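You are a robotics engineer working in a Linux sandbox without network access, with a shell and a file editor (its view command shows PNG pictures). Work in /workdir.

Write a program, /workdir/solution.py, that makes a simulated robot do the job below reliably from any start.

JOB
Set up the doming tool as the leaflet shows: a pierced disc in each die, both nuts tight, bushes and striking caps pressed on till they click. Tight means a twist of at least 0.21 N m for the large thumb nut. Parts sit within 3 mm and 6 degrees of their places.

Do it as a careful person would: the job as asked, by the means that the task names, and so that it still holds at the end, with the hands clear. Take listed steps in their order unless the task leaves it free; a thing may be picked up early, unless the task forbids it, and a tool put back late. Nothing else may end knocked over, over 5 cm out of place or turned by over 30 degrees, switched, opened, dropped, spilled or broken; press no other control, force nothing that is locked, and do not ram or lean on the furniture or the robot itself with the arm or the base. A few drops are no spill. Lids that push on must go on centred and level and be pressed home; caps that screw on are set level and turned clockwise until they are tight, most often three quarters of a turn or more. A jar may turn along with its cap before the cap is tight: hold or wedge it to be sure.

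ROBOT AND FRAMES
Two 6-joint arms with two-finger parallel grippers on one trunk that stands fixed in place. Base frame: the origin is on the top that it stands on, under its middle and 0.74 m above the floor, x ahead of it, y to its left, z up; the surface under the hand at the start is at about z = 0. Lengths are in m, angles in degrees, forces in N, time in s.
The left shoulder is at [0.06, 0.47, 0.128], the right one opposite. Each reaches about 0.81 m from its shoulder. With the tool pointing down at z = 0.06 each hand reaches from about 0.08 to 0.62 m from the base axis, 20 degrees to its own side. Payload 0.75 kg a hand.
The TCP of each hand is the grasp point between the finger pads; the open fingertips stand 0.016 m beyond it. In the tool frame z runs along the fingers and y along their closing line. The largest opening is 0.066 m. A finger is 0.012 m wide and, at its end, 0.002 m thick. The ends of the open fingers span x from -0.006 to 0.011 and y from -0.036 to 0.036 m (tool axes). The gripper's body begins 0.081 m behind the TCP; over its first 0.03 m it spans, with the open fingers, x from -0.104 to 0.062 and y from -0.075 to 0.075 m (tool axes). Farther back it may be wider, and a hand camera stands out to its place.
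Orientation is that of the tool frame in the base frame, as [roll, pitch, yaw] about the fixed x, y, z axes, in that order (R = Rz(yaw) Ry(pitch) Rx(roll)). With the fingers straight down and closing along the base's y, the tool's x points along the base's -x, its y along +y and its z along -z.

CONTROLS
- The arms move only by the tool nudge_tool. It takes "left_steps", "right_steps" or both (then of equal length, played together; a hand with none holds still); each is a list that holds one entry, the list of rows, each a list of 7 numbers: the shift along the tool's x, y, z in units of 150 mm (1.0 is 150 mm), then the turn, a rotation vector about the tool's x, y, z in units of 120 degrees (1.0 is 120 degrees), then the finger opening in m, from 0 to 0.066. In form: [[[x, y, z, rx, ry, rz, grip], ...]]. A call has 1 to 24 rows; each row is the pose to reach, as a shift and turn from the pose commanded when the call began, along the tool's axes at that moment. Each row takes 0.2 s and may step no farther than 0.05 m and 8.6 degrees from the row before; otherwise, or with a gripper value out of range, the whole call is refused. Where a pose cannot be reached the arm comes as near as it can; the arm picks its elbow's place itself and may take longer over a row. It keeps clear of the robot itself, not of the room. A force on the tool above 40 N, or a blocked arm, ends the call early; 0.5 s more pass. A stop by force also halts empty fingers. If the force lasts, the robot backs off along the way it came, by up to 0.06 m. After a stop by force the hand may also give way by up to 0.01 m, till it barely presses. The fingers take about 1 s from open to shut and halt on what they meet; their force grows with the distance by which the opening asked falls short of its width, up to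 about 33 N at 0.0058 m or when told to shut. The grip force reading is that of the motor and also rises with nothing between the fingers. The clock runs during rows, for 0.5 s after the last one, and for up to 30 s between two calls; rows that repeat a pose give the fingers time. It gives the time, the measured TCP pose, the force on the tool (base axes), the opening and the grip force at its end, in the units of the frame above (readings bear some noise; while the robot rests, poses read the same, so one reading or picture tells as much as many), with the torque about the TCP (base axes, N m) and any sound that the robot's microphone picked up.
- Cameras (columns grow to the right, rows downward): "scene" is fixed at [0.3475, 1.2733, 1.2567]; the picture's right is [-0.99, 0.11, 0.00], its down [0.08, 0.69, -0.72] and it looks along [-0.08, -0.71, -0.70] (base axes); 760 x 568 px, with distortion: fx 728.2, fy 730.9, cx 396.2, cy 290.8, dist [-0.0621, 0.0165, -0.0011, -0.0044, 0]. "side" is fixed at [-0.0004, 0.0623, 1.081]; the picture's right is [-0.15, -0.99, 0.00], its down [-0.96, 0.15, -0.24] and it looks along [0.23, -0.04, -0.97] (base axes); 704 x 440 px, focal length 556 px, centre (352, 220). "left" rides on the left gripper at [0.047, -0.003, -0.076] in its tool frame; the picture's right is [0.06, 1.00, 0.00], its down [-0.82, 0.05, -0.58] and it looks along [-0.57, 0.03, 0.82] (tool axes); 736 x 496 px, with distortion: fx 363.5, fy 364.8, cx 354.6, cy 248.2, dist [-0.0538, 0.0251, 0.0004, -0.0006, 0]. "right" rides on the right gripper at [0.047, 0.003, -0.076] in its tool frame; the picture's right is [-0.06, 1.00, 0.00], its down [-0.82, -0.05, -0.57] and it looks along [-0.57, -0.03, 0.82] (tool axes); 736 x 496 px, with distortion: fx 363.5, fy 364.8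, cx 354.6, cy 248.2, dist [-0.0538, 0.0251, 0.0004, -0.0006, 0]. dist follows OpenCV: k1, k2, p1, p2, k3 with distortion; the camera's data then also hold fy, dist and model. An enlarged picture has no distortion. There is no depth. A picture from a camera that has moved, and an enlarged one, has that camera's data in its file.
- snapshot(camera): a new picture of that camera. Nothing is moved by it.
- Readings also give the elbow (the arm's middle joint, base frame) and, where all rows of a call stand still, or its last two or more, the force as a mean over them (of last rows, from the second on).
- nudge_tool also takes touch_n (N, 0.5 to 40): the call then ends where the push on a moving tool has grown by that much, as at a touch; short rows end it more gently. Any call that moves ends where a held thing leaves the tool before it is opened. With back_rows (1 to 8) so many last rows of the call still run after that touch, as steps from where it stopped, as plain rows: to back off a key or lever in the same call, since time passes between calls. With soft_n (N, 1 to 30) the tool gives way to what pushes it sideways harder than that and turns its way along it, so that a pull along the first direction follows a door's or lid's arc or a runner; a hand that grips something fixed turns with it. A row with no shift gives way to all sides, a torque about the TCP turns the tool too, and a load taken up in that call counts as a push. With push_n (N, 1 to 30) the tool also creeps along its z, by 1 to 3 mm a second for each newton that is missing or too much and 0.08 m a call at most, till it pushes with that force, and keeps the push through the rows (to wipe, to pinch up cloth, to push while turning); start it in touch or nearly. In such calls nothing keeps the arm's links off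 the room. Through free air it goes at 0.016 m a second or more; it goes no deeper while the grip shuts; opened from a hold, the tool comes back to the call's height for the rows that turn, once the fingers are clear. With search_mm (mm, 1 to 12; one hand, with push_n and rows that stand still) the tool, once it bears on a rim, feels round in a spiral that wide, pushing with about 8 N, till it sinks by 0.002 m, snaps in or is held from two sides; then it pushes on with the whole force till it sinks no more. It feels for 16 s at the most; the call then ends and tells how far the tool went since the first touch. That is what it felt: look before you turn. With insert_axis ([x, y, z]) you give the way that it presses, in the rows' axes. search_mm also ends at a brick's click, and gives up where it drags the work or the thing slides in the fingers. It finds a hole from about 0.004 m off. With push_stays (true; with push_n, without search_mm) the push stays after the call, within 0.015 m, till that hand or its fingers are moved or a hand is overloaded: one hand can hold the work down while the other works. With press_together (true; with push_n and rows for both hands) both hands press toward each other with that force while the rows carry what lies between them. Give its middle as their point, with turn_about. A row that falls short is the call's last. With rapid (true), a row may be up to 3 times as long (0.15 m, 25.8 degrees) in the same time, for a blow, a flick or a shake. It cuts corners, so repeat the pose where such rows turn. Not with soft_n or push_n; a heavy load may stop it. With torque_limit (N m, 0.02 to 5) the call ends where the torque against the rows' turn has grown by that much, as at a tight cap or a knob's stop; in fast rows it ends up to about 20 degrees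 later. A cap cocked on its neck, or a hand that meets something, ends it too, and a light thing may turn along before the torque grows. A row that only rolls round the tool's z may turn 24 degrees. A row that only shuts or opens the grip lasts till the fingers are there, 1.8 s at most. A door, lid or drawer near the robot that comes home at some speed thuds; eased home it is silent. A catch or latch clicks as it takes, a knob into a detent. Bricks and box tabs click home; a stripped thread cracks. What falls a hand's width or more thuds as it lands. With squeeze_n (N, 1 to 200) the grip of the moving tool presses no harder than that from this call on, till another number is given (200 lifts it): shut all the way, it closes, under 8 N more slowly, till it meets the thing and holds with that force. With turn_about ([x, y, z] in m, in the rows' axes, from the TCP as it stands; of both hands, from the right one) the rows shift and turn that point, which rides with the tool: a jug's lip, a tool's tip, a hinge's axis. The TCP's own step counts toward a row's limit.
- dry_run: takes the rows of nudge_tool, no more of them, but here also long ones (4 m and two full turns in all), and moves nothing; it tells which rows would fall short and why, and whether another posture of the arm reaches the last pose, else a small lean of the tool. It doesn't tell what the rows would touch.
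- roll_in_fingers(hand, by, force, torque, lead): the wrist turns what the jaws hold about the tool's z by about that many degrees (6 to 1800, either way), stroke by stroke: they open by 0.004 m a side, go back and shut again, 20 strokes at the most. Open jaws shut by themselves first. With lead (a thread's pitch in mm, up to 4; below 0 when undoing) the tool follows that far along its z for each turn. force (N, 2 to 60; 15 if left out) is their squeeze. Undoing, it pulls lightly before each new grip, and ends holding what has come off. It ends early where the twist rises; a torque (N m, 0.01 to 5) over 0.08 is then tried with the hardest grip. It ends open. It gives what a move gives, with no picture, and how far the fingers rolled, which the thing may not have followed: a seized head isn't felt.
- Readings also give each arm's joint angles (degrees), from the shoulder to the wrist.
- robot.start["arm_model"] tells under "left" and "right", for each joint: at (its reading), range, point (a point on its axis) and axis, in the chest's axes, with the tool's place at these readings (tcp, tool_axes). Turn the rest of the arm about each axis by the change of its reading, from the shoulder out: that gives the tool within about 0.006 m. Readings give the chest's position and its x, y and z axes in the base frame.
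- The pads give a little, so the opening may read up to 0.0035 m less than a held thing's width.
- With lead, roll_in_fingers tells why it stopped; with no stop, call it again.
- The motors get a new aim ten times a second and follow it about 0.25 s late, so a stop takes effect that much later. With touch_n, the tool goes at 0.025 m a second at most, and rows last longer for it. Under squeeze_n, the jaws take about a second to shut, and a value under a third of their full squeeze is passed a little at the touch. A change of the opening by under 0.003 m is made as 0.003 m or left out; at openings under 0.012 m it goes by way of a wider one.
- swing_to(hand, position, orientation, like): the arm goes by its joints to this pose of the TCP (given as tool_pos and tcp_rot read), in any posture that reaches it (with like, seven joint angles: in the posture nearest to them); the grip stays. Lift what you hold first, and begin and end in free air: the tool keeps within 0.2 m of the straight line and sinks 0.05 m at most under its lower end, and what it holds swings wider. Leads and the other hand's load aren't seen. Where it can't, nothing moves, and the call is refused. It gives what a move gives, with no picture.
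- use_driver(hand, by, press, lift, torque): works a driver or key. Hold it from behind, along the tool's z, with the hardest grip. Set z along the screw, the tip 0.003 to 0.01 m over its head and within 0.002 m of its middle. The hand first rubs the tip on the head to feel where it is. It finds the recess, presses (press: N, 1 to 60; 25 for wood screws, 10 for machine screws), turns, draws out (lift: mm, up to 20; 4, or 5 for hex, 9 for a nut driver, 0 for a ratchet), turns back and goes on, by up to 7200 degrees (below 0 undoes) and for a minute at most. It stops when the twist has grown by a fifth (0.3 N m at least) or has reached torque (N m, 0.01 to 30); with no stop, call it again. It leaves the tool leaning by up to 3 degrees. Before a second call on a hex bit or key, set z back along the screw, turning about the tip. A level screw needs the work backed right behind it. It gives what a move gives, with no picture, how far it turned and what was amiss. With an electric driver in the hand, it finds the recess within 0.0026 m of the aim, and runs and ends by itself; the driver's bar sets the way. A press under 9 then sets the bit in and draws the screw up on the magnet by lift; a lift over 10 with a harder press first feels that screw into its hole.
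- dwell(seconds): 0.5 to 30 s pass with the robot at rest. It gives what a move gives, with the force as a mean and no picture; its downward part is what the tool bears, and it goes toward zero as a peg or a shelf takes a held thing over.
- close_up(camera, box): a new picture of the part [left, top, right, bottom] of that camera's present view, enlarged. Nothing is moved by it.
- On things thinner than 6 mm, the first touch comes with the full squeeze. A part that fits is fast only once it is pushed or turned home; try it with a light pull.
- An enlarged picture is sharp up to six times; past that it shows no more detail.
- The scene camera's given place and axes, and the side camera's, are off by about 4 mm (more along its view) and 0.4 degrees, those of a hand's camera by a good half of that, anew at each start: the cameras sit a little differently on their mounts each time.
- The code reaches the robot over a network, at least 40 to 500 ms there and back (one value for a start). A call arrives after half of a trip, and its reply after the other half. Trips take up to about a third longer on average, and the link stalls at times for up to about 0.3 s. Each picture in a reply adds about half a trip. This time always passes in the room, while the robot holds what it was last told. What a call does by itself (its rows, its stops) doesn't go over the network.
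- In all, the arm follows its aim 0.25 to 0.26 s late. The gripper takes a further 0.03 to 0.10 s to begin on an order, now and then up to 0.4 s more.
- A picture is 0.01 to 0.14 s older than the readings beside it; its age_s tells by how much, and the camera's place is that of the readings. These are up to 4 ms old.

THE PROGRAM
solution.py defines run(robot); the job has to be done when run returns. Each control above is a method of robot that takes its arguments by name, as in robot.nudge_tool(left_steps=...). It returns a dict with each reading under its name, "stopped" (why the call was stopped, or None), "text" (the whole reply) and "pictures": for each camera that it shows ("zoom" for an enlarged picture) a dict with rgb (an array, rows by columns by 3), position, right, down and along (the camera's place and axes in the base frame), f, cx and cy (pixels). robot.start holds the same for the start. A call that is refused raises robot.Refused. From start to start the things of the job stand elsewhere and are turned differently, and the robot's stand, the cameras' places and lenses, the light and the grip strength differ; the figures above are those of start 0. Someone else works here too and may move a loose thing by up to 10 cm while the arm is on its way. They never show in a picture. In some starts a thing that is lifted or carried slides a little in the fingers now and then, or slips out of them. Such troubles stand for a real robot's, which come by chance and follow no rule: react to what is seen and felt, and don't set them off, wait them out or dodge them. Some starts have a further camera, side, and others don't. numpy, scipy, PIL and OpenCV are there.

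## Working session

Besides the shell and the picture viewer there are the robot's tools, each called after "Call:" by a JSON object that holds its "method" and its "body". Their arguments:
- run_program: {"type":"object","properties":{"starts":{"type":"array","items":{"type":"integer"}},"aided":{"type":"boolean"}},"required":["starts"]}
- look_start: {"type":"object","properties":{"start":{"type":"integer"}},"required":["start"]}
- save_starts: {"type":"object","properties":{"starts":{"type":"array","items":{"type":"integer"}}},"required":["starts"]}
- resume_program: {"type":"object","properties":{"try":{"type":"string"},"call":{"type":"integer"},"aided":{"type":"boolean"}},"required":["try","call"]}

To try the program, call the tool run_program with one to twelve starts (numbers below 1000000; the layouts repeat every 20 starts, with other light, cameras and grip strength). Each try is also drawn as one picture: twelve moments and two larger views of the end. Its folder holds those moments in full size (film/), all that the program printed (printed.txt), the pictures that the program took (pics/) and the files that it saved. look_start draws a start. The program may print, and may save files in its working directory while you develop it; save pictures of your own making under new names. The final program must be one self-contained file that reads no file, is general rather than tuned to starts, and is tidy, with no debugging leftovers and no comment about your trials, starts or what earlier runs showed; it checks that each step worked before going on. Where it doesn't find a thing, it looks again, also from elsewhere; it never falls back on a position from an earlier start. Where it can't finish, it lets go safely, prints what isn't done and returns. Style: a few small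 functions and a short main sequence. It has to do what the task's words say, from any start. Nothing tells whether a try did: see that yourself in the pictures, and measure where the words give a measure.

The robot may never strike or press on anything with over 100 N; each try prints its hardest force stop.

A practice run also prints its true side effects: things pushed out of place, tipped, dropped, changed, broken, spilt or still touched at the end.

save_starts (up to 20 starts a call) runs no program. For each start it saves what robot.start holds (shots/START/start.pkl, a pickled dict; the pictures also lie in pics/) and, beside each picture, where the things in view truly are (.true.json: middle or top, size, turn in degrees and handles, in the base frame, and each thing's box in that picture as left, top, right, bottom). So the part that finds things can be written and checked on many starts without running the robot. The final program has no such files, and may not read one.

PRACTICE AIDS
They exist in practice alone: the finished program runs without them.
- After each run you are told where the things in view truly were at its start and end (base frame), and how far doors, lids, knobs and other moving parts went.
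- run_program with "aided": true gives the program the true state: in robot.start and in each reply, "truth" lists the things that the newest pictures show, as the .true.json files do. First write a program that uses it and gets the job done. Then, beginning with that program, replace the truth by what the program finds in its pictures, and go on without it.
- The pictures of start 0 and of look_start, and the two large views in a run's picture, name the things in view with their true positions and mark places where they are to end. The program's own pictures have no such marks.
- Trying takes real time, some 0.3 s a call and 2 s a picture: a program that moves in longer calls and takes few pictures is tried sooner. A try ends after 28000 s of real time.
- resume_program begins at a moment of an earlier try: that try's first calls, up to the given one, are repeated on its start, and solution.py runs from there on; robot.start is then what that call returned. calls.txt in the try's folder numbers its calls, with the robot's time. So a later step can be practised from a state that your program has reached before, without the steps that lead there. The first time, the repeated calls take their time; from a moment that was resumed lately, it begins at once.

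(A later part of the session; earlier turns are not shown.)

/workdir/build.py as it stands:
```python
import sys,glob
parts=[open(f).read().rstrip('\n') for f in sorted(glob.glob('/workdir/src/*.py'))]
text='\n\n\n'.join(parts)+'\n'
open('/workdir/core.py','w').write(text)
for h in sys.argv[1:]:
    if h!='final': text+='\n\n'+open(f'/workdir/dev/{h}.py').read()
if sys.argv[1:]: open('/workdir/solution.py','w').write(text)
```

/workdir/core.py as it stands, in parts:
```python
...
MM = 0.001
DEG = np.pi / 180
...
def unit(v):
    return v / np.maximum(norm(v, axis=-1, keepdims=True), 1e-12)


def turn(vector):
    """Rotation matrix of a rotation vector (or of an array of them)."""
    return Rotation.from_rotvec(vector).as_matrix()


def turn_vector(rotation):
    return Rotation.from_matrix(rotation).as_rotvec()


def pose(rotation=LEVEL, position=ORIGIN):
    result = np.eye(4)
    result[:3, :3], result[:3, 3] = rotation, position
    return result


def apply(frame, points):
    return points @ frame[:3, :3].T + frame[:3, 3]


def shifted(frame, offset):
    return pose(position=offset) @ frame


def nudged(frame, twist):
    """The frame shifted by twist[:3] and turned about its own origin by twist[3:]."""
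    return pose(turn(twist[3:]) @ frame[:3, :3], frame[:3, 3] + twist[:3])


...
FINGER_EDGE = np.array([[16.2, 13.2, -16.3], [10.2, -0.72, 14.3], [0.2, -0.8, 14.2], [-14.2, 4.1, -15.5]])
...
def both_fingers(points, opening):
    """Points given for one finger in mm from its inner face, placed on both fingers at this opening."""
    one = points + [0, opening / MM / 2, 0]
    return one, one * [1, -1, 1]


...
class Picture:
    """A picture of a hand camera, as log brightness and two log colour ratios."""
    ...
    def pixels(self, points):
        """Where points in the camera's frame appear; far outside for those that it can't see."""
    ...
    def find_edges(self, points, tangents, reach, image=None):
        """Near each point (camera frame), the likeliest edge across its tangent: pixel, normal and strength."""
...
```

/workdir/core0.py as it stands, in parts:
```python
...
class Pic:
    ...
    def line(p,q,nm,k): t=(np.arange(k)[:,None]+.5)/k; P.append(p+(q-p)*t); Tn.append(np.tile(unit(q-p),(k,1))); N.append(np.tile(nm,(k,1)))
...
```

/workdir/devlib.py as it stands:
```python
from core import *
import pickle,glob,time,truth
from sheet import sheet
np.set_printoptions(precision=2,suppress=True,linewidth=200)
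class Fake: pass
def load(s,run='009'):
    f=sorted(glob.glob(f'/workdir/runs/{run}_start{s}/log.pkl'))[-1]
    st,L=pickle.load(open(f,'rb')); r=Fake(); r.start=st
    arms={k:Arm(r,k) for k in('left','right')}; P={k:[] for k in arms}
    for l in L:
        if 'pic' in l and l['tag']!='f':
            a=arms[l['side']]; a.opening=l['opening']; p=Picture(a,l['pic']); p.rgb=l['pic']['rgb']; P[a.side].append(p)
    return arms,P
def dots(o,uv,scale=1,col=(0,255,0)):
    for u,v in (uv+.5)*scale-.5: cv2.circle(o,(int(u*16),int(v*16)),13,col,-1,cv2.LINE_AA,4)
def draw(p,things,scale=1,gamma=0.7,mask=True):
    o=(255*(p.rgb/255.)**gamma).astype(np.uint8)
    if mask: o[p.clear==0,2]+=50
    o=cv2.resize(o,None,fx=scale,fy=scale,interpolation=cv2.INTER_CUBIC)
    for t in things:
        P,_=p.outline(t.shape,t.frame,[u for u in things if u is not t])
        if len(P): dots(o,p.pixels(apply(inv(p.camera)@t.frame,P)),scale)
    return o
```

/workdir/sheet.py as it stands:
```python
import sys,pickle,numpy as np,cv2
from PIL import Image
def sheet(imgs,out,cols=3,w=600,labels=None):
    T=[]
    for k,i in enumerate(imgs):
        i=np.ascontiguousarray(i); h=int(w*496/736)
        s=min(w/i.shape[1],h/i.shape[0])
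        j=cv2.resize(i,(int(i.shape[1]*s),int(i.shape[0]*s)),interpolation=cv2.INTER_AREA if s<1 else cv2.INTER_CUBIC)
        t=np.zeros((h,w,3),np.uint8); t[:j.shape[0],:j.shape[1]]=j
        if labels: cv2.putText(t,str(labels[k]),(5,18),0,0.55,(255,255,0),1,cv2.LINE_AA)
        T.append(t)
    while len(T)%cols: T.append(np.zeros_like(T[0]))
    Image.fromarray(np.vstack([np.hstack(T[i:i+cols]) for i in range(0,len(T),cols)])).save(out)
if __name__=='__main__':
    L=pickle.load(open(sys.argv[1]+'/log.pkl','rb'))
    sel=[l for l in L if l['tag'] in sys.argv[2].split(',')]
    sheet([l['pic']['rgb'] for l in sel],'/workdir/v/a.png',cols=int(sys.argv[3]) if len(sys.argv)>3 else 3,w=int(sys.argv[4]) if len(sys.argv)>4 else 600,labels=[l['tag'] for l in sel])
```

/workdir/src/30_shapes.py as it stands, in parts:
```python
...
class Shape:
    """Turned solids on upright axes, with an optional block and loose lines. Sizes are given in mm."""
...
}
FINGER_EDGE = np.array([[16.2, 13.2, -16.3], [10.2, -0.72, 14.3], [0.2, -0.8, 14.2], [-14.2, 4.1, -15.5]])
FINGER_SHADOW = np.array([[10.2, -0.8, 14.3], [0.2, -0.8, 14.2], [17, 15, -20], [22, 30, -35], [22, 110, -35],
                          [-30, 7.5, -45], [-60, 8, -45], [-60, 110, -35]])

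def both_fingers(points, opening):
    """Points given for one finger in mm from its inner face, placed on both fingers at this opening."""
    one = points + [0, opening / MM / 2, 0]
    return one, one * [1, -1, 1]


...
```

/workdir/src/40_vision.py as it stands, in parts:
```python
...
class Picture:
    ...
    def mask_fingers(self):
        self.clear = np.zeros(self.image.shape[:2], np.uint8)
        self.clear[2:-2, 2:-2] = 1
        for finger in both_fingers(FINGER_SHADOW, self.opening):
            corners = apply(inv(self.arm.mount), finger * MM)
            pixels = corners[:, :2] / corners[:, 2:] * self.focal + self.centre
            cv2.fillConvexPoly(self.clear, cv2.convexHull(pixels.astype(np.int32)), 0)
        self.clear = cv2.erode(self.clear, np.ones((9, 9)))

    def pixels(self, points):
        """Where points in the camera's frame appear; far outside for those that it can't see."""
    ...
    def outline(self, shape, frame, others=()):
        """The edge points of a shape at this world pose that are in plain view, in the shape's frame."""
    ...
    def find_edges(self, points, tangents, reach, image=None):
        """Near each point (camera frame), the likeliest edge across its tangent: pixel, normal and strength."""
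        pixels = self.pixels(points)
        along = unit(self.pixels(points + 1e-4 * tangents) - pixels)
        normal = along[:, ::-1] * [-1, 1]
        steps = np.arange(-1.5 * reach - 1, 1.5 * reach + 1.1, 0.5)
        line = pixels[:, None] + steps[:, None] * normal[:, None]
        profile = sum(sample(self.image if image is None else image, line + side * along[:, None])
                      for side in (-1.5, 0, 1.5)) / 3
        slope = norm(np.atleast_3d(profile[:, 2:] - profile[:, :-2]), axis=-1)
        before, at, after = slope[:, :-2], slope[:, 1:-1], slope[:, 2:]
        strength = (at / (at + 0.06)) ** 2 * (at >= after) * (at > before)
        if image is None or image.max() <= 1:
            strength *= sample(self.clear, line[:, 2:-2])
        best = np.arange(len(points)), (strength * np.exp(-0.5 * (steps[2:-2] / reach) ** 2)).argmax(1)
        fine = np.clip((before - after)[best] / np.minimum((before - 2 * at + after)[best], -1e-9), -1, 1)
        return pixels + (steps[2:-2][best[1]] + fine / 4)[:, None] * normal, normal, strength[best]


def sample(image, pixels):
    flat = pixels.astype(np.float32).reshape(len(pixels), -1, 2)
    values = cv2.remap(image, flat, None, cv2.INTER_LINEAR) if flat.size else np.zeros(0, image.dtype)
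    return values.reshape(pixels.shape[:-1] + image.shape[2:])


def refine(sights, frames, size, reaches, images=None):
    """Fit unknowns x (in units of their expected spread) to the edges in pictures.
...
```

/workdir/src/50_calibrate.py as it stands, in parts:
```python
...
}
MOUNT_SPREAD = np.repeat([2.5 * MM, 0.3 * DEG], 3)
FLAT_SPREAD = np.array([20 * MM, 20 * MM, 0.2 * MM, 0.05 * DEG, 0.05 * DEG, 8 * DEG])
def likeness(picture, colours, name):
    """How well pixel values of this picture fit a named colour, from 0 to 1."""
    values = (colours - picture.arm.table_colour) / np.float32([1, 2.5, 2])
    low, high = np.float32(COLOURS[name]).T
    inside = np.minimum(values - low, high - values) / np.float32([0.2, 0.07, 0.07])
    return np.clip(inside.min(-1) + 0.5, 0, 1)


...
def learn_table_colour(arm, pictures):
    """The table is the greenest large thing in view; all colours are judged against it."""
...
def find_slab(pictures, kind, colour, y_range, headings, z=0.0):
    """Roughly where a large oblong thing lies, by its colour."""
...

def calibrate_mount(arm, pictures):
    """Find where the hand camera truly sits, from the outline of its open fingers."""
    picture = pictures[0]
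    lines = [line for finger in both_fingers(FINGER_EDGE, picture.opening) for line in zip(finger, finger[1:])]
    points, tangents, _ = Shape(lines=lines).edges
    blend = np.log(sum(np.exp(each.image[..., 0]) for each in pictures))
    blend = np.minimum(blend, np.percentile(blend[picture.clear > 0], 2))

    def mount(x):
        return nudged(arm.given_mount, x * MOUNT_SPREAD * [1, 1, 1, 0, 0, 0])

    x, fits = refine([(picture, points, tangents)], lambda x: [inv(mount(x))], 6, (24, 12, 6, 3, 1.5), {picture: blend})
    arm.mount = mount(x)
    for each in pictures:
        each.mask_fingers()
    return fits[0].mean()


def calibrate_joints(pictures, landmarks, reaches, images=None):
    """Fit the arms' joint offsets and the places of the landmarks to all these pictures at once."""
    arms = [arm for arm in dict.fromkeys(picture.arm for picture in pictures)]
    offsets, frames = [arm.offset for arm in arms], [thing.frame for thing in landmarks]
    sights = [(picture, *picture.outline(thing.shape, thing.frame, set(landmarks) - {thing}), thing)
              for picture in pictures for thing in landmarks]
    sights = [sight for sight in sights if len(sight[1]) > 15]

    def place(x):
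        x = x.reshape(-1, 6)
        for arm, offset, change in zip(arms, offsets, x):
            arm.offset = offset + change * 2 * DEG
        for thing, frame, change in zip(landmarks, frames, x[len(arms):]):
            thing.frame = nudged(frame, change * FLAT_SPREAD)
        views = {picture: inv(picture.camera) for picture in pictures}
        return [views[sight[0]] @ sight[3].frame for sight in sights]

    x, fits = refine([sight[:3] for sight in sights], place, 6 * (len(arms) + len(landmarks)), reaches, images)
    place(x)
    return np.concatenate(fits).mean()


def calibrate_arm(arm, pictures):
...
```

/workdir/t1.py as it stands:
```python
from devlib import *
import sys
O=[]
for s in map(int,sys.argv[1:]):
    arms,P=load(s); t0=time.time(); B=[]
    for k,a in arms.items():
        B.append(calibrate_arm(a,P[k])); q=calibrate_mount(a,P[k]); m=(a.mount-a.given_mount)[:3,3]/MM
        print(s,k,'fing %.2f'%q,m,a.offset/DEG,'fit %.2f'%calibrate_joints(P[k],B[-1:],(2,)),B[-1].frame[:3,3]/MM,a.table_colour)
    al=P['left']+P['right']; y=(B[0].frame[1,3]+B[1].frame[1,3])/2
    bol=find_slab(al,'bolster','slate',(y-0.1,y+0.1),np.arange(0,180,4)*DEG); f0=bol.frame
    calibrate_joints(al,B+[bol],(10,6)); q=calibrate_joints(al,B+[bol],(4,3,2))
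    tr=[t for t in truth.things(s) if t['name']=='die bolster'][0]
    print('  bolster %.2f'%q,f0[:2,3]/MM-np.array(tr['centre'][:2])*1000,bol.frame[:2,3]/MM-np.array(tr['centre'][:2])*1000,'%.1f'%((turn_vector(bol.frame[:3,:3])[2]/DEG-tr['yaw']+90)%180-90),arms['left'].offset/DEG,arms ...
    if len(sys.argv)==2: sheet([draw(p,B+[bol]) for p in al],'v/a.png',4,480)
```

```bash
cd /workdir && python3 t1.py 13
```

```text
13 left fing 0.98 [-1.08  0.1   1.51] [ 0.01 -0.04 -0.33  0.65  0.48  4.63] fit 0.69 [346.86 135.25  -0.08] [ 4.66 -0.33 -0.12]
13 right fing 0.92 [3.06 1.38 1.8 ] [ 1.55 -0.43 -0.26 -1.91  2.33  7.9 ] fit 0.44 [ 339.6  -426.76   -0.01] [ 4.7  -0.3  -0.15]
  bolster 0.49 [1.   5.25] [3.82 2.42] 0.6 [ 0.06  0.02 -0.42  0.5   0.29  4.73] [ 0.07 -0.41 -0.7  -1.3   2.54  7.45] 2.3s
```

View /workdir/v/a.png

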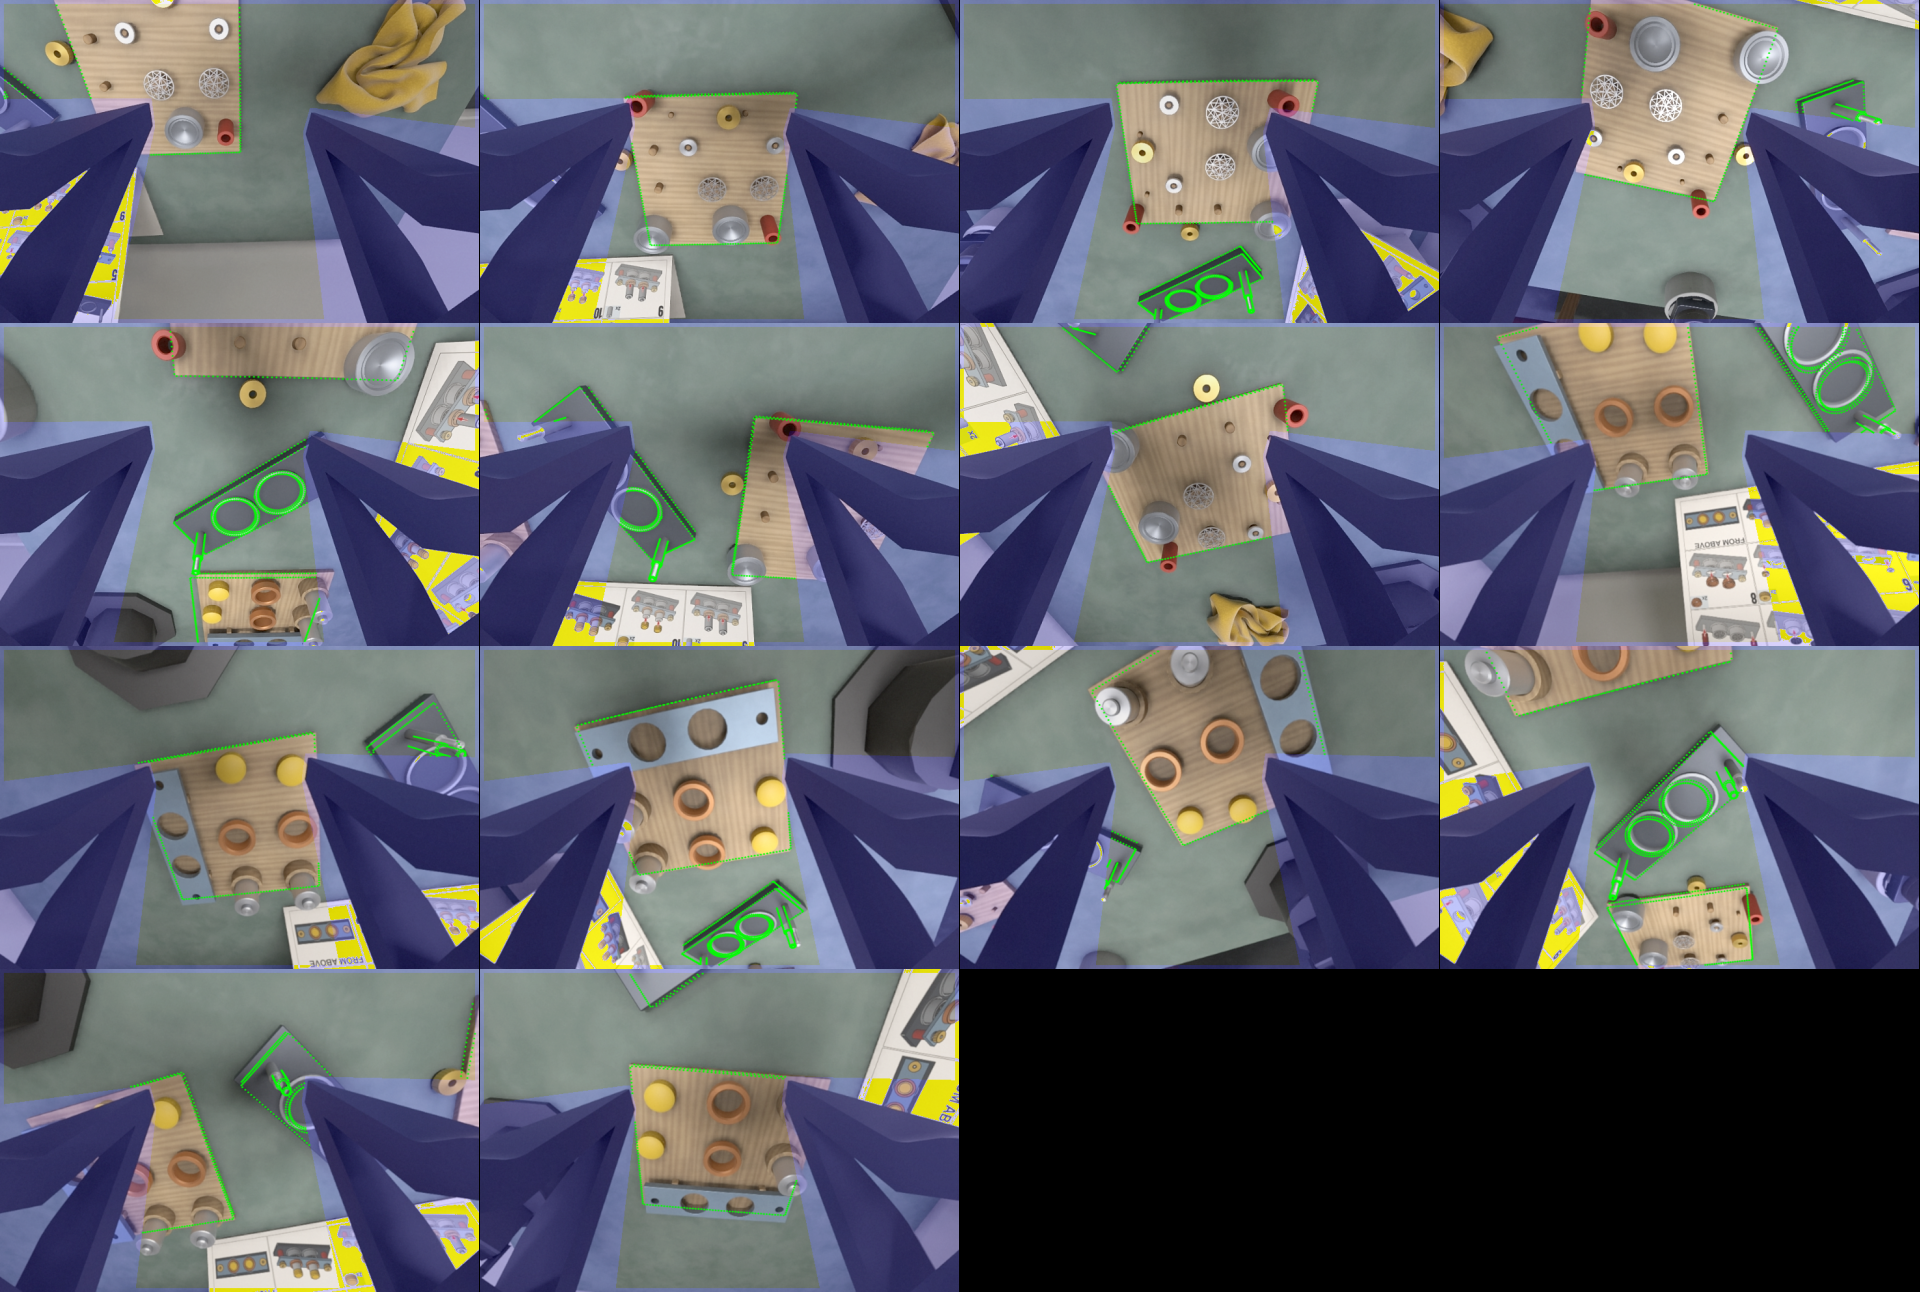

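```bash
cd /workdir && cat > t2.py <<'EOF'
from devlib import *
from scipy.optimize import least_squares
V=[]
for s,run in [(s,'009') for s in (1,2,3,4,6,7,8,9,11,12,13,14)]+[(s,'008') for s in(0,5,10)]:
    arms,P=load(s,run)
    for k,a in arms.items():
        p=P[k][0]; b=np.log(sum(np.exp(e.image[...,0]) for e in P[k])/len(P[k])); p.image=b; p.clear[:]=1; p.clear[:3]=p.clear[-3:]=0; p.clear[:,:3]=p.clear[:,-3:]=0
        V.append((p,len(set(v[1] for v in V)),np.mean([e.opening for e in P[k]]),s))
        if run=='008':
            st,L=pickle.load(open(f'runs/008_start{s}/log.pkl','rb')); l=[l for l in L if l['tag']=='f' and l['side']==k][0]
            q=Picture(a,l['pic']); q.image=q.image[...,0].copy(); q.clear=p.clear; V.append((q,V[-1][1],l['opening'],s))
N=V[-1][1]+1
W=FINGER_EDGE.copy(); X_=np.zeros((N,6)); sig=np.repeat([.002,.004],3)
def pts(W,o):
    P=[];T=[]
    for w in both_fingers(W,o):
        for a,b,n in zip(w,w[1:],(20,8,20)):
            t=np.linspace(.12,.88,n)[:,None]; P.append((a+(b-a)*t)*MM); T.append(np.tile(unit(b-a),(n,1)))
    return np.vstack(P),np.vstack(T)
for reach in (20,14,10,6,4,3,2,1.5):
    C=[]
    for p,k,o,_ in V:
        F=inv(nudged(p.arm.given_mount,X_[k]*sig)); P,T=pts(W,o); E,n,w=p.find_edges(apply(F,P),T@F[:3,:3].T,reach); C.append((E,n,np.sqrt(w)))
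    def res(x):
        Wx=x[:12].reshape(4,3); Xx=x[12:].reshape(N,6); r=[Xx.ravel()*.5,(Wx-W).ravel()*.05]
        for (p,k,o,_),(E,n,w) in zip(V,C): r.append(w*((p.pixels(apply(inv(nudged(p.arm.given_mount,Xx[k]*sig)),pts(Wx,o)[0]))-E)*n).sum(1))
        return np.concatenate(r)
    f=least_squares(res,np.r_[W.ravel(),X_.ravel()],loss='cauchy',f_scale=reach/3,max_nfev=4); W=f.x[:12].reshape(4,3); X_=f.x[12:].reshape(N,6)
    print(reach,W.ravel(),np.median(abs(f.fun)))
r=f.fun[N*6+12:].reshape(len(V),-1)
print(np.mean(abs(r)<.5,1)); print([v[2] for v in V[-4:]])
print((X_*sig).std(0)*[1e3,1e3,1e3,57,57,57],(X_*sig).mean(0)*[1e3,1e3,1e3,57,57,57]); print(((X_*sig)[:,:3]*1e3).T)
O=[]
for i in list(np.argsort(np.mean(abs(r)<.5,1))[:4])+[len(V)-1,len(V)-3]:
    p,k,o,_=V[i]; im=cv2.cvtColor(np.clip((p.image-2.5)*85,0,255).astype(np.uint8),cv2.COLOR_GRAY2RGB)
    dots(im,p.pixels(apply(inv(nudged(p.arm.given_mount,X_[k]*sig)),pts(W,o)[0]))); O.append(im)
sheet(O,'v/a.png',3,600)
EOF
python3 t2.py
```

```text
20 [ 16.03  13.18 -16.34  10.01  -0.69  14.25   0.16  -0.75  14.22 -14.25   4.05 -15.48] 1.371398383324626
14 [ 15.94  13.19 -16.36   9.91  -0.6   14.23   0.08  -0.73  14.22 -14.29   3.92 -15.49] 0.644370550323561
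10 [ 15.84  13.27 -16.34   9.78  -0.47  14.36  -0.05  -0.64  14.3  -14.15   3.88 -15.56] 0.4351724526147466
6 [ 15.86  13.51 -16.23   9.76  -0.41  14.7   -0.18  -0.6   14.47 -13.94   3.81 -15.67] 0.3054860640314605
4 [ 15.65  13.97 -16.06   9.5   -0.26  15.31  -0.44  -0.49  14.87 -13.58   3.57 -15.87] 0.2085493685473191
3 [ 15.65  13.97 -16.06   9.5   -0.26  15.31  -0.44  -0.49  14.87 -13.58   3.57 -15.87] 0.2080446557133619
2 [ 15.41  14.55 -15.85   9.22   0.01  15.89  -0.64  -0.31  15.16 -13.09   3.4  -16.1 ] 0.16015335827638333
1.5 [ 15.41  14.55 -15.85   9.22   0.01  15.89  -0.64  -0.31  15.16 -13.09   3.4  -16.1 ] 0.15525679289594854
[1.   1.   1.   1.   1.   1.   0.45 1.   0.96 0.28 1.   0.53 1.   1.   0.78 1.   1.   0.8  1.   0.93 1.   0.38 1.   0.97 1.   0.92 1.   0.86 1.   0.69 1.   0.83 1.   0.84 0.79 0.91]
[np.float64(0.0661), 0.0241, np.float64(0.0661), 0.0245]
[1.47 1.41 1.87 0.05 0.02 0.09] [ 0.2   0.35 -0.32 -0.01  0.    0.01]
[[ 1.82  0.64 -0.58  1.68 -0.16 -0.08  0.41 -0.95 -1.57  0.16 -0.93  2.77 -0.24 -1.32  1.87  0.45 -0.78  3.33 -0.47 -0.41 -1.2   2.91  0.65  2.13 -0.31  0.13 -0.54 -2.78 -2.12  1.42]
 [ 1.01  0.23  0.62  1.55 -0.32  0.02  2.23 -0.19  0.04  0.52 -0.79 -0.34 -1.05 -0.07 -1.81  0.94  1.86  3.46  1.13 -1.04  0.1   1.5  -1.59 -0.99  2.25 -2.37 -0.35  0.69  3.64 -0.39]
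 [ 0.64  0.6  -0.69  0.16  0.34  1.83 -3.01 -0.95  0.42 -2.64  1.47 -4.5  -3.18  2.06 -0.   -1.02  3.33 -3.19 -2.19  0.25  0.92  0.19 -0.81 -2.72  2.27 -0.85 -0.54  1.48  1.99 -1.23]]
```

View /workdir/v/a.png

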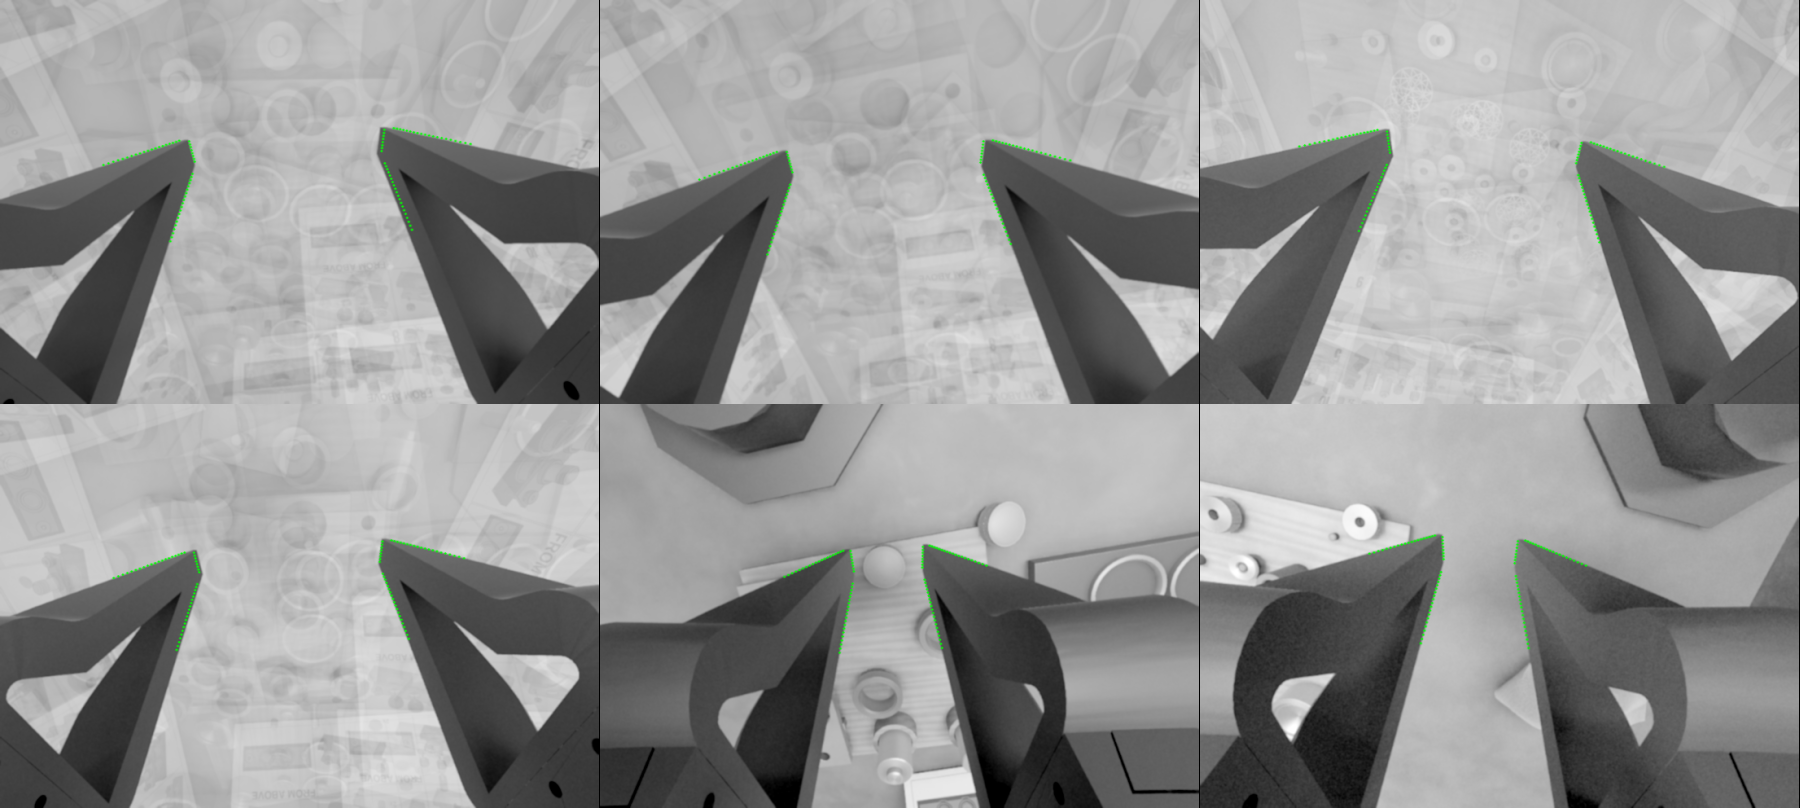

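```bash
cd /workdir && python3 - <<'EOF'
s=open('t2.py').read()
s=s.replace("""    f=least_squares(res,np.r_[W.ravel(),X_.ravel()],loss='cauchy',f_scale=reach/3,max_nfev=4); W=f.x[:12].reshape(4,3); X_=f.x[12:].reshape(N,6)
""","""    x=np.r_[W.ravel(),X_.ravel()]; r=res(x); J=np.array([(res(x+1e-4*e)-r)/1e-4 for e in np.eye(len(x))]).T
    for _ in range(5):
        r=res(x); w=1/(1+(r/(reach*.4))**2); w[:N*6+12]=1; x=x-np.linalg.solve(J.T@(w[:,None]*J),J.T@(w*r))
    f=Fake(); f.fun=res(x); W=x[:12].reshape(4,3); X_=x[12:].reshape(N,6)
""").replace("(20,14,10,6,4,3,2,1.5)","(20,14,10,6,4,3,2,1.5,1.5,1.5)").replace("sig=np.repeat([.002,.004],3)","sig=np.repeat([.002,.0045],3)").replace("ravel()*.5,","ravel()*.25,").replace("ravel()*.05]","ravel()*.01]")
open('t2.py','w').write(s)
EOF
python3 t2.py
```

```text
20 [ 14.76  16.35 -15.76   8.84   0.07  16.61  -1.32  -0.    16.44 -13.02   3.27 -15.13] 0.08997062637437463
14 [ 14.84  16.75 -16.35   8.8    0.12  16.72  -1.17  -0.13  16.11 -12.45   3.05 -14.48] 0.07089780242507902
10 [ 15.04  17.03 -17.24   8.78   0.14  16.78  -1.13  -0.16  16.01 -12.2    2.98 -13.78] 0.06825221259626273
6 [ 15.19  17.43 -18.05   8.78   0.14  16.78  -1.13  -0.16  16.02 -11.92   2.9  -13.07] 0.06861801958013886
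4 [ 15.41  17.85 -19.09   8.77   0.15  16.82  -1.13  -0.16  16.02 -11.69   2.83 -12.4 ] 0.06965633218949427
3 [ 15.55  18.15 -19.79   8.76   0.16  16.82  -1.13  -0.16  16.02 -11.42   2.76 -11.73] 0.07045627819393802
2 [ 15.75  18.5  -20.71   8.75   0.17  16.87  -1.12  -0.16  16.01 -11.21   2.7  -11.12] 0.06743465804662135
1.5 [ 15.92  18.81 -21.51   8.74   0.18  16.88  -1.14  -0.15  16.03 -10.98   2.63 -10.58] 0.07901330372021326
1.5 [ 16.02  19.06 -22.03   8.74   0.17  16.87  -1.14  -0.15  16.03 -10.79   2.57 -10.05] 0.07622360385814828
1.5 [ 16.22  19.45 -22.98   8.74   0.18  16.89  -1.14  -0.15  16.03 -10.6    2.52  -9.54] 0.0754838270848513
[1.   1.   1.   1.   1.   1.   1.   1.   1.   1.   1.   1.   1.   1.   1.   1.   1.   1.   1.   1.   1.   1.   1.   1.   1.   0.93 1.   0.91 1.   0.89 1.   0.99 1.   0.99 1.   1.  ]
[np.float64(0.0661), 0.0241, np.float64(0.0661), 0.0245]
[1.61 1.52 2.19 0.23 0.13 0.23] [-0.    0.39  0.    0.   -0.    0.03]
[[ 1.72  0.28 -0.83  1.38 -0.66 -0.57  0.54 -0.89 -2.08  0.71 -1.35  3.42 -0.5  -1.64  1.61  0.11 -0.91  3.1  -1.03 -0.96 -1.35  3.2   0.43  1.82 -0.47  0.   -0.86 -3.09 -2.44  1.29]
 [ 0.31  0.87 -0.02  1.9  -0.67  0.39  0.85 -0.   -0.67  1.92 -1.21  0.34 -1.34  0.13 -1.99  1.45  1.47  4.09  0.46 -0.61 -0.26  1.79 -2.18 -0.14  2.33 -2.16 -0.05  0.56  4.09 -0.09]
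 [ 1.2   1.01 -0.26  0.6   0.63  2.13 -3.67 -0.34  0.73 -3.93  1.81 -5.99 -2.78  2.47  0.43 -0.63  3.85 -2.29 -1.95  0.5   1.4   1.92 -0.33 -2.34  2.79 -0.33 -0.17  1.81  2.4  -0.69]]
```

```bash
cd /workdir && python3 - <<'EOF'
import re
s=open('src/30_shapes.py').read()
a=s.index('FINGER_EDGE ='); b=s.index('def both_fingers')
s=s[:a]+'''FINGER_EDGE = np.array([[15, 17, -17.2], [8.78, 0.14, 16.8], [-1.13, -0.16, 16], [-13, 3.25, -15]])
FINGER_SHADOWS = (np.array([*FINGER_EDGE, [19.5, 29, -41], [0, 60, -45], [-40, 60, -45], [-28.5, 7.6, -55]]),
                  np.array([[32.5, 5, -52], [32.5, 70, -52], [5, 10, -60], [5, 70, -60]]))


'''+s[b:]
open('src/30_shapes.py','w').write(s)
s=open('src/40_vision.py').read()
s=s.replace("for finger in both_fingers(FINGER_SHADOW, self.opening):","for finger in (half for shadow in FINGER_SHADOWS for half in both_fingers(shadow, self.opening)):")
s=s.replace("""        self.clear[2:-2, 2:-2] = 1
""","""        self.clear[1:-1, 1:-1] = 1
""").replace("np.ones((9, 9)))\n\n    def pixels","np.ones((7, 7)))\n\n    def pixels")
s=s.replace("""        if image is None or image.max() <= 1:
            strength *= sample(self.clear, line[:, 2:-2])
""","""        strength *= sample(self.clear, line[:, 2:-2])
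""")
open('src/40_vision.py','w').write(s)
s=open('src/50_calibrate.py').read()
a=s.index('def calibrate_mount')
s=s[:a]+'''def calibrate_mount(arm, pictures):
    """Find where the hand camera truly sits, from the outline of its open fingers."""
    picture, opening = pictures[0], np.mean([each.opening for each in pictures])
    lines = [line for finger in both_fingers(FINGER_EDGE, opening) for line in zip(finger, finger[1:])]
    points, tangents, _ = Shape(lines=lines).edges
    blend = np.log(sum(np.exp(each.image[..., 0]) for each in pictures))
    blend = np.minimum(blend, np.percentile(blend[picture.clear > 0], 2))
    picture.clear[:] = 1
    x, _ = refine([(picture, points, tangents)], lambda x: [inv(nudged(arm.given_mount, x * MOUNT_SPREAD))],
                  6, (24, 16, 8, 4, 2, 1.5), {picture: blend})
    arm.mount = nudged(arm.given_mount, x * MOUNT_SPREAD)
    for each in pictures:
        each.mask_fingers()


def calibrate_joints(pictures, landmarks, reaches, images=None):
    """Fit the joint offsets, the cameras' turn about the fingertips and the landmarks to all pictures at once."""
    arms = list(dict.fromkeys(picture.arm for picture in pictures))
    before = [(arm.offset, arm.mount) for arm in arms], [thing.frame for thing in landmarks]
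    sights = [(picture, *picture.outline(thing.shape, thing.frame, set(landmarks) - {thing}), thing)
              for picture in pictures for thing in landmarks]
    sights = [sight for sight in sights if len(sight[1]) > 15]

    def place(x):
        for arm, (offset, mount), change in zip(arms, before[0], x[:9 * len(arms)].reshape(-1, 9)):
            arm.offset = offset + change[:6] * OFFSET_SPREAD
            arm.mount = pose(turn(change[6:] * 0.1 * DEG), FINGERTIP) @ shifted(mount, -FINGERTIP)
        for thing, frame, change in zip(landmarks, before[1], x[9 * len(arms):].reshape(-1, 6)):
            thing.frame = nudged(frame, change * FLAT_SPREAD)
        views = {picture: inv(picture.camera) for picture in pictures}
        return [views[sight[0]] @ sight[3].frame for sight in sights]

    x, fits = refine([sight[:3] for sight in sights], place, 9 * len(arms) + 6 * len(landmarks), reaches, images)
    place(x)
    return np.concatenate(fits).mean()


def calibrate_arm(arm, pictures):
    """Calibrate one arm on the parts board before it and on the bolster, and return these two."""
    learn_table_colour(arm, pictures)
    calibrate_mount(arm, pictures)
    board = find_slab(pictures, arm.side + " board", "wood", np.sort(arm.sign * np.array([0.08, 0.48])),
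                      np.arange(-12, 13, 3) * DEG)
    woods = {}
    for picture in pictures:
        wood = cv2.morphologyEx(likeness(picture, picture.image, "wood"), cv2.MORPH_CLOSE, np.ones((31, 31)))
        woods[picture] = cv2.GaussianBlur(cv2.morphologyEx(wood, cv2.MORPH_OPEN, np.ones((9, 9))), (0, 0), 2)
    for reaches in (40, 30), (20, 12, 8):
        calibrate_joints(pictures, [board], reaches, woods)
    calibrate_joints(pictures, [board], (6, 4, 3))
    beside = board.frame[1, 3] - arm.sign * 0.275
    bolster = find_slab(pictures, "bolster", "slate", (beside - 0.09, beside + 0.09), np.arange(0, 180, 4) * DEG)
    for reaches in (10, 6), (4, 3):
        calibrate_joints(pictures, [board, bolster], reaches)
    return board, bolster


def join_arms(arms, landmarks):
    """Swing each arm, with what it has found, about its shoulder till both agree on the bolster's place."""
    (_, left), (_, right) = landmarks
    levers = [np.cross(Z, bolster.middle - arm.shoulder)[:2] for arm, (_, bolster) in zip(arms, landmarks)]
    swings = np.linalg.solve(np.array(levers).T * [1, -1], (right.middle - left.middle)[:2])
    for arm, things, swing in zip(arms, landmarks, swings):
        arm.offset = arm.offset + swing * np.eye(6)[0]
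        for thing in things:
            thing.frame = pose(turn(swing * Z), arm.shoulder) @ shifted(thing.frame, -arm.shoulder)
'''
s=s.replace("MOUNT_SPREAD = np.repeat([2.5 * MM, 0.3 * DEG], 3)","FINGERTIP = np.array([4, 0, 16]) * MM\nMOUNT_SPREAD = np.repeat([4 * MM, 0.4 * DEG], 3)\nOFFSET_SPREAD = np.array([0.3, 1, 1, 4, 3, 4]) * DEG")
open('src/50_calibrate.py','w').write(s)
s=open('devlib.py').read()
s=s.replace("o[p.clear==0,2]+=50","o[p.clear==0,2]=140")
open('devlib.py','w').write(s)
EOF
cat > t1.py <<'EOF'
from devlib import *
import sys
O=[]
for s in map(int,sys.argv[1:]):
    arms,P=load(s,'00[89]'); t0=time.time(); B=[calibrate_arm(a,P[k]) for k,a in arms.items()]
    q=[calibrate_joints(P[k],b,(2,)) for k,b in zip(arms,B)]
    join_arms(list(arms.values()),B); dy=(turn_vector(B[0][1].frame[:3,:3]@B[1][1].frame[:3,:3].T)[2]/DEG+90)%180-90
    al=P['left']+P['right']; T=[B[0][0],B[1][0],B[0][1]]; bol=T[2]
    q.append(calibrate_joints(al,T,(4,3,2)))
    tr=[t for t in truth.things(s) if t['name']=='die bolster'][0]
    print(s,np.array(q),'dyaw %.2f'%dy,bol.frame[:2,3]/MM-np.array(tr['centre'][:2])*1000,'%.1f'%((turn_vector(bol.frame[:3,:3])[2]/DEG-tr['yaw']+90)%180-90),arms['left'].offset/DEG,arms['right'].offset/DEG,'%.1fs'%(time.time()-t0))
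    if len(sys.argv)==2: sheet([draw(p,T) for p in al],'v/a.png',4,480)
EOF
python3 build.py; python3 t1.py 0 1 2 3 4 5 6 7 8 9 10 11 12 13 14
```

```text
0 [0.79 0.76 0.73] dyaw -0.90 [-0.21 -2.04] -0.6 [-1.23  0.29 -0.41  2.63 -0.51 -2.78] [ 0.29  0.71 -0.57 -2.07  1.3   0.46] 2.3s
1 [0.77 0.76 0.73] dyaw -0.52 [ 4.96 -0.4 ] 0.4 [ 0.1   0.14 -0.68  0.   -0.22 -2.09] [ 1.86  0.63 -0.42 -4.8  -2.22  5.38] 2.7s
2 [0.79 0.78 0.78] dyaw -0.65 [ 0.5  -1.26] -0.7 [-0.78 -0.05 -0.39  1.25 -0.59  0.46] [ 0.74  0.1  -0.23 -2.97  1.28 -0.07] 2.8s
3 [0.79 0.79 0.77] dyaw -0.53 [4.53 2.57] 0.5 [-0.42  0.5  -0.12  2.61 -0.26 -0.45] [ 0.59  0.16 -0.37  0.59 -2.17  2.71] 2.7s
4 [0.82 0.78 0.77] dyaw 0.34 [-0.7  -1.69] -0.3 [ 1.59 -0.41 -0.17 -4.1   1.19 -1.28] [ 0.48  0.01 -0.2  -1.8   0.37 -0.8 ] 2.8s
5 [0.79 0.82 0.75] dyaw -1.88 [-6.65  1.84] -0.2 [-1.33  0.09  0.05  3.58  1.64 -0.89] [ 0.99  0.39 -0.65 -1.22  1.29 -2.24] 2.2s
6 [0.75 0.77 0.73] dyaw 0.77 [-3.97 -0.77] 0.0 [ 0.47 -0.26  0.26 -1.77  0.29 -0.46] [-1.16 -0.25  0.21  2.63  1.29  0.41] 2.9s
7 [0.78 0.75 0.74] dyaw -0.58 [ 5.85 -0.86] -0.4 [-0.85  0.08 -0.06  2.13 -2.13  0.49] [ 0.74  0.1  -0.45 -2.54 -1.06 -0.09] 3.0s
8 [0.76 0.78 0.75] dyaw 0.32 [ 4.04 -0.28] -0.3 [ 0.99 -0.41  0.23 -2.17 -0.85 -1.22] [ 0.6   0.26 -0.45 -1.73 -0.93  1.09] 2.7s
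9 [0.74 0.79 0.75] dyaw -0.27 [-1.43  1.51] 0.7 [ 0.77  0.14  0.02 -0.36  1.3   0.1 ] [ 0.88 -0.   -0.27 -0.31 -1.3  -1.31] 2.8s
10 [0.8  0.73 0.74] dyaw -0.44 [-1.53  0.23] 0.1 [ 0.07  0.14 -0.14  0.28  1.09  0.81] [ 0.69  0.39 -0.66 -1.61  0.82 -2.39] 2.3s
11 [0.73 0.58 0.63] dyaw 0.61 [-3.28  0.46] -0.4 [-0.54 -0.32  0.35  0.69 -0.06  0.68] [-1.54 -0.26 -0.44  2.73  1.66 -1.56] 3.3s
12 [0.8  0.73 0.76] dyaw -0.02 [-2.73 -0.75] -0.9 [-1.09  0.04 -0.21  1.58 -0.07  0.46] [-1.07  0.05 -0.42  1.83  1.73 -1.61] 3.0s
13 [0.8  0.76 0.75] dyaw -0.69 [-4.51 -2.54] 0.1 [-0.74  0.09 -0.19  0.46 -0.11  4.7 ] [ 0.06 -0.21  0.35 -1.08  1.15  7.  ] 3.0s
14 [0.8  0.81 0.75] dyaw -1.32 [-2.97 -1.72] -0.2 [-0.71 -0.02  0.05  0.34 -1.13  1.82] [ 1.6  -0.03  0.44 -5.56  0.52 -0.34] 2.8s
```

```bash
cd /workdir && python3 t1.py 11
```

```text
11 [0.73 0.58 0.63] dyaw 0.61 [-3.28  0.46] -0.4 [-0.54 -0.32  0.35  0.69 -0.06  0.68] [-1.54 -0.26 -0.44  2.73  1.66 -1.56] 2.7s
```

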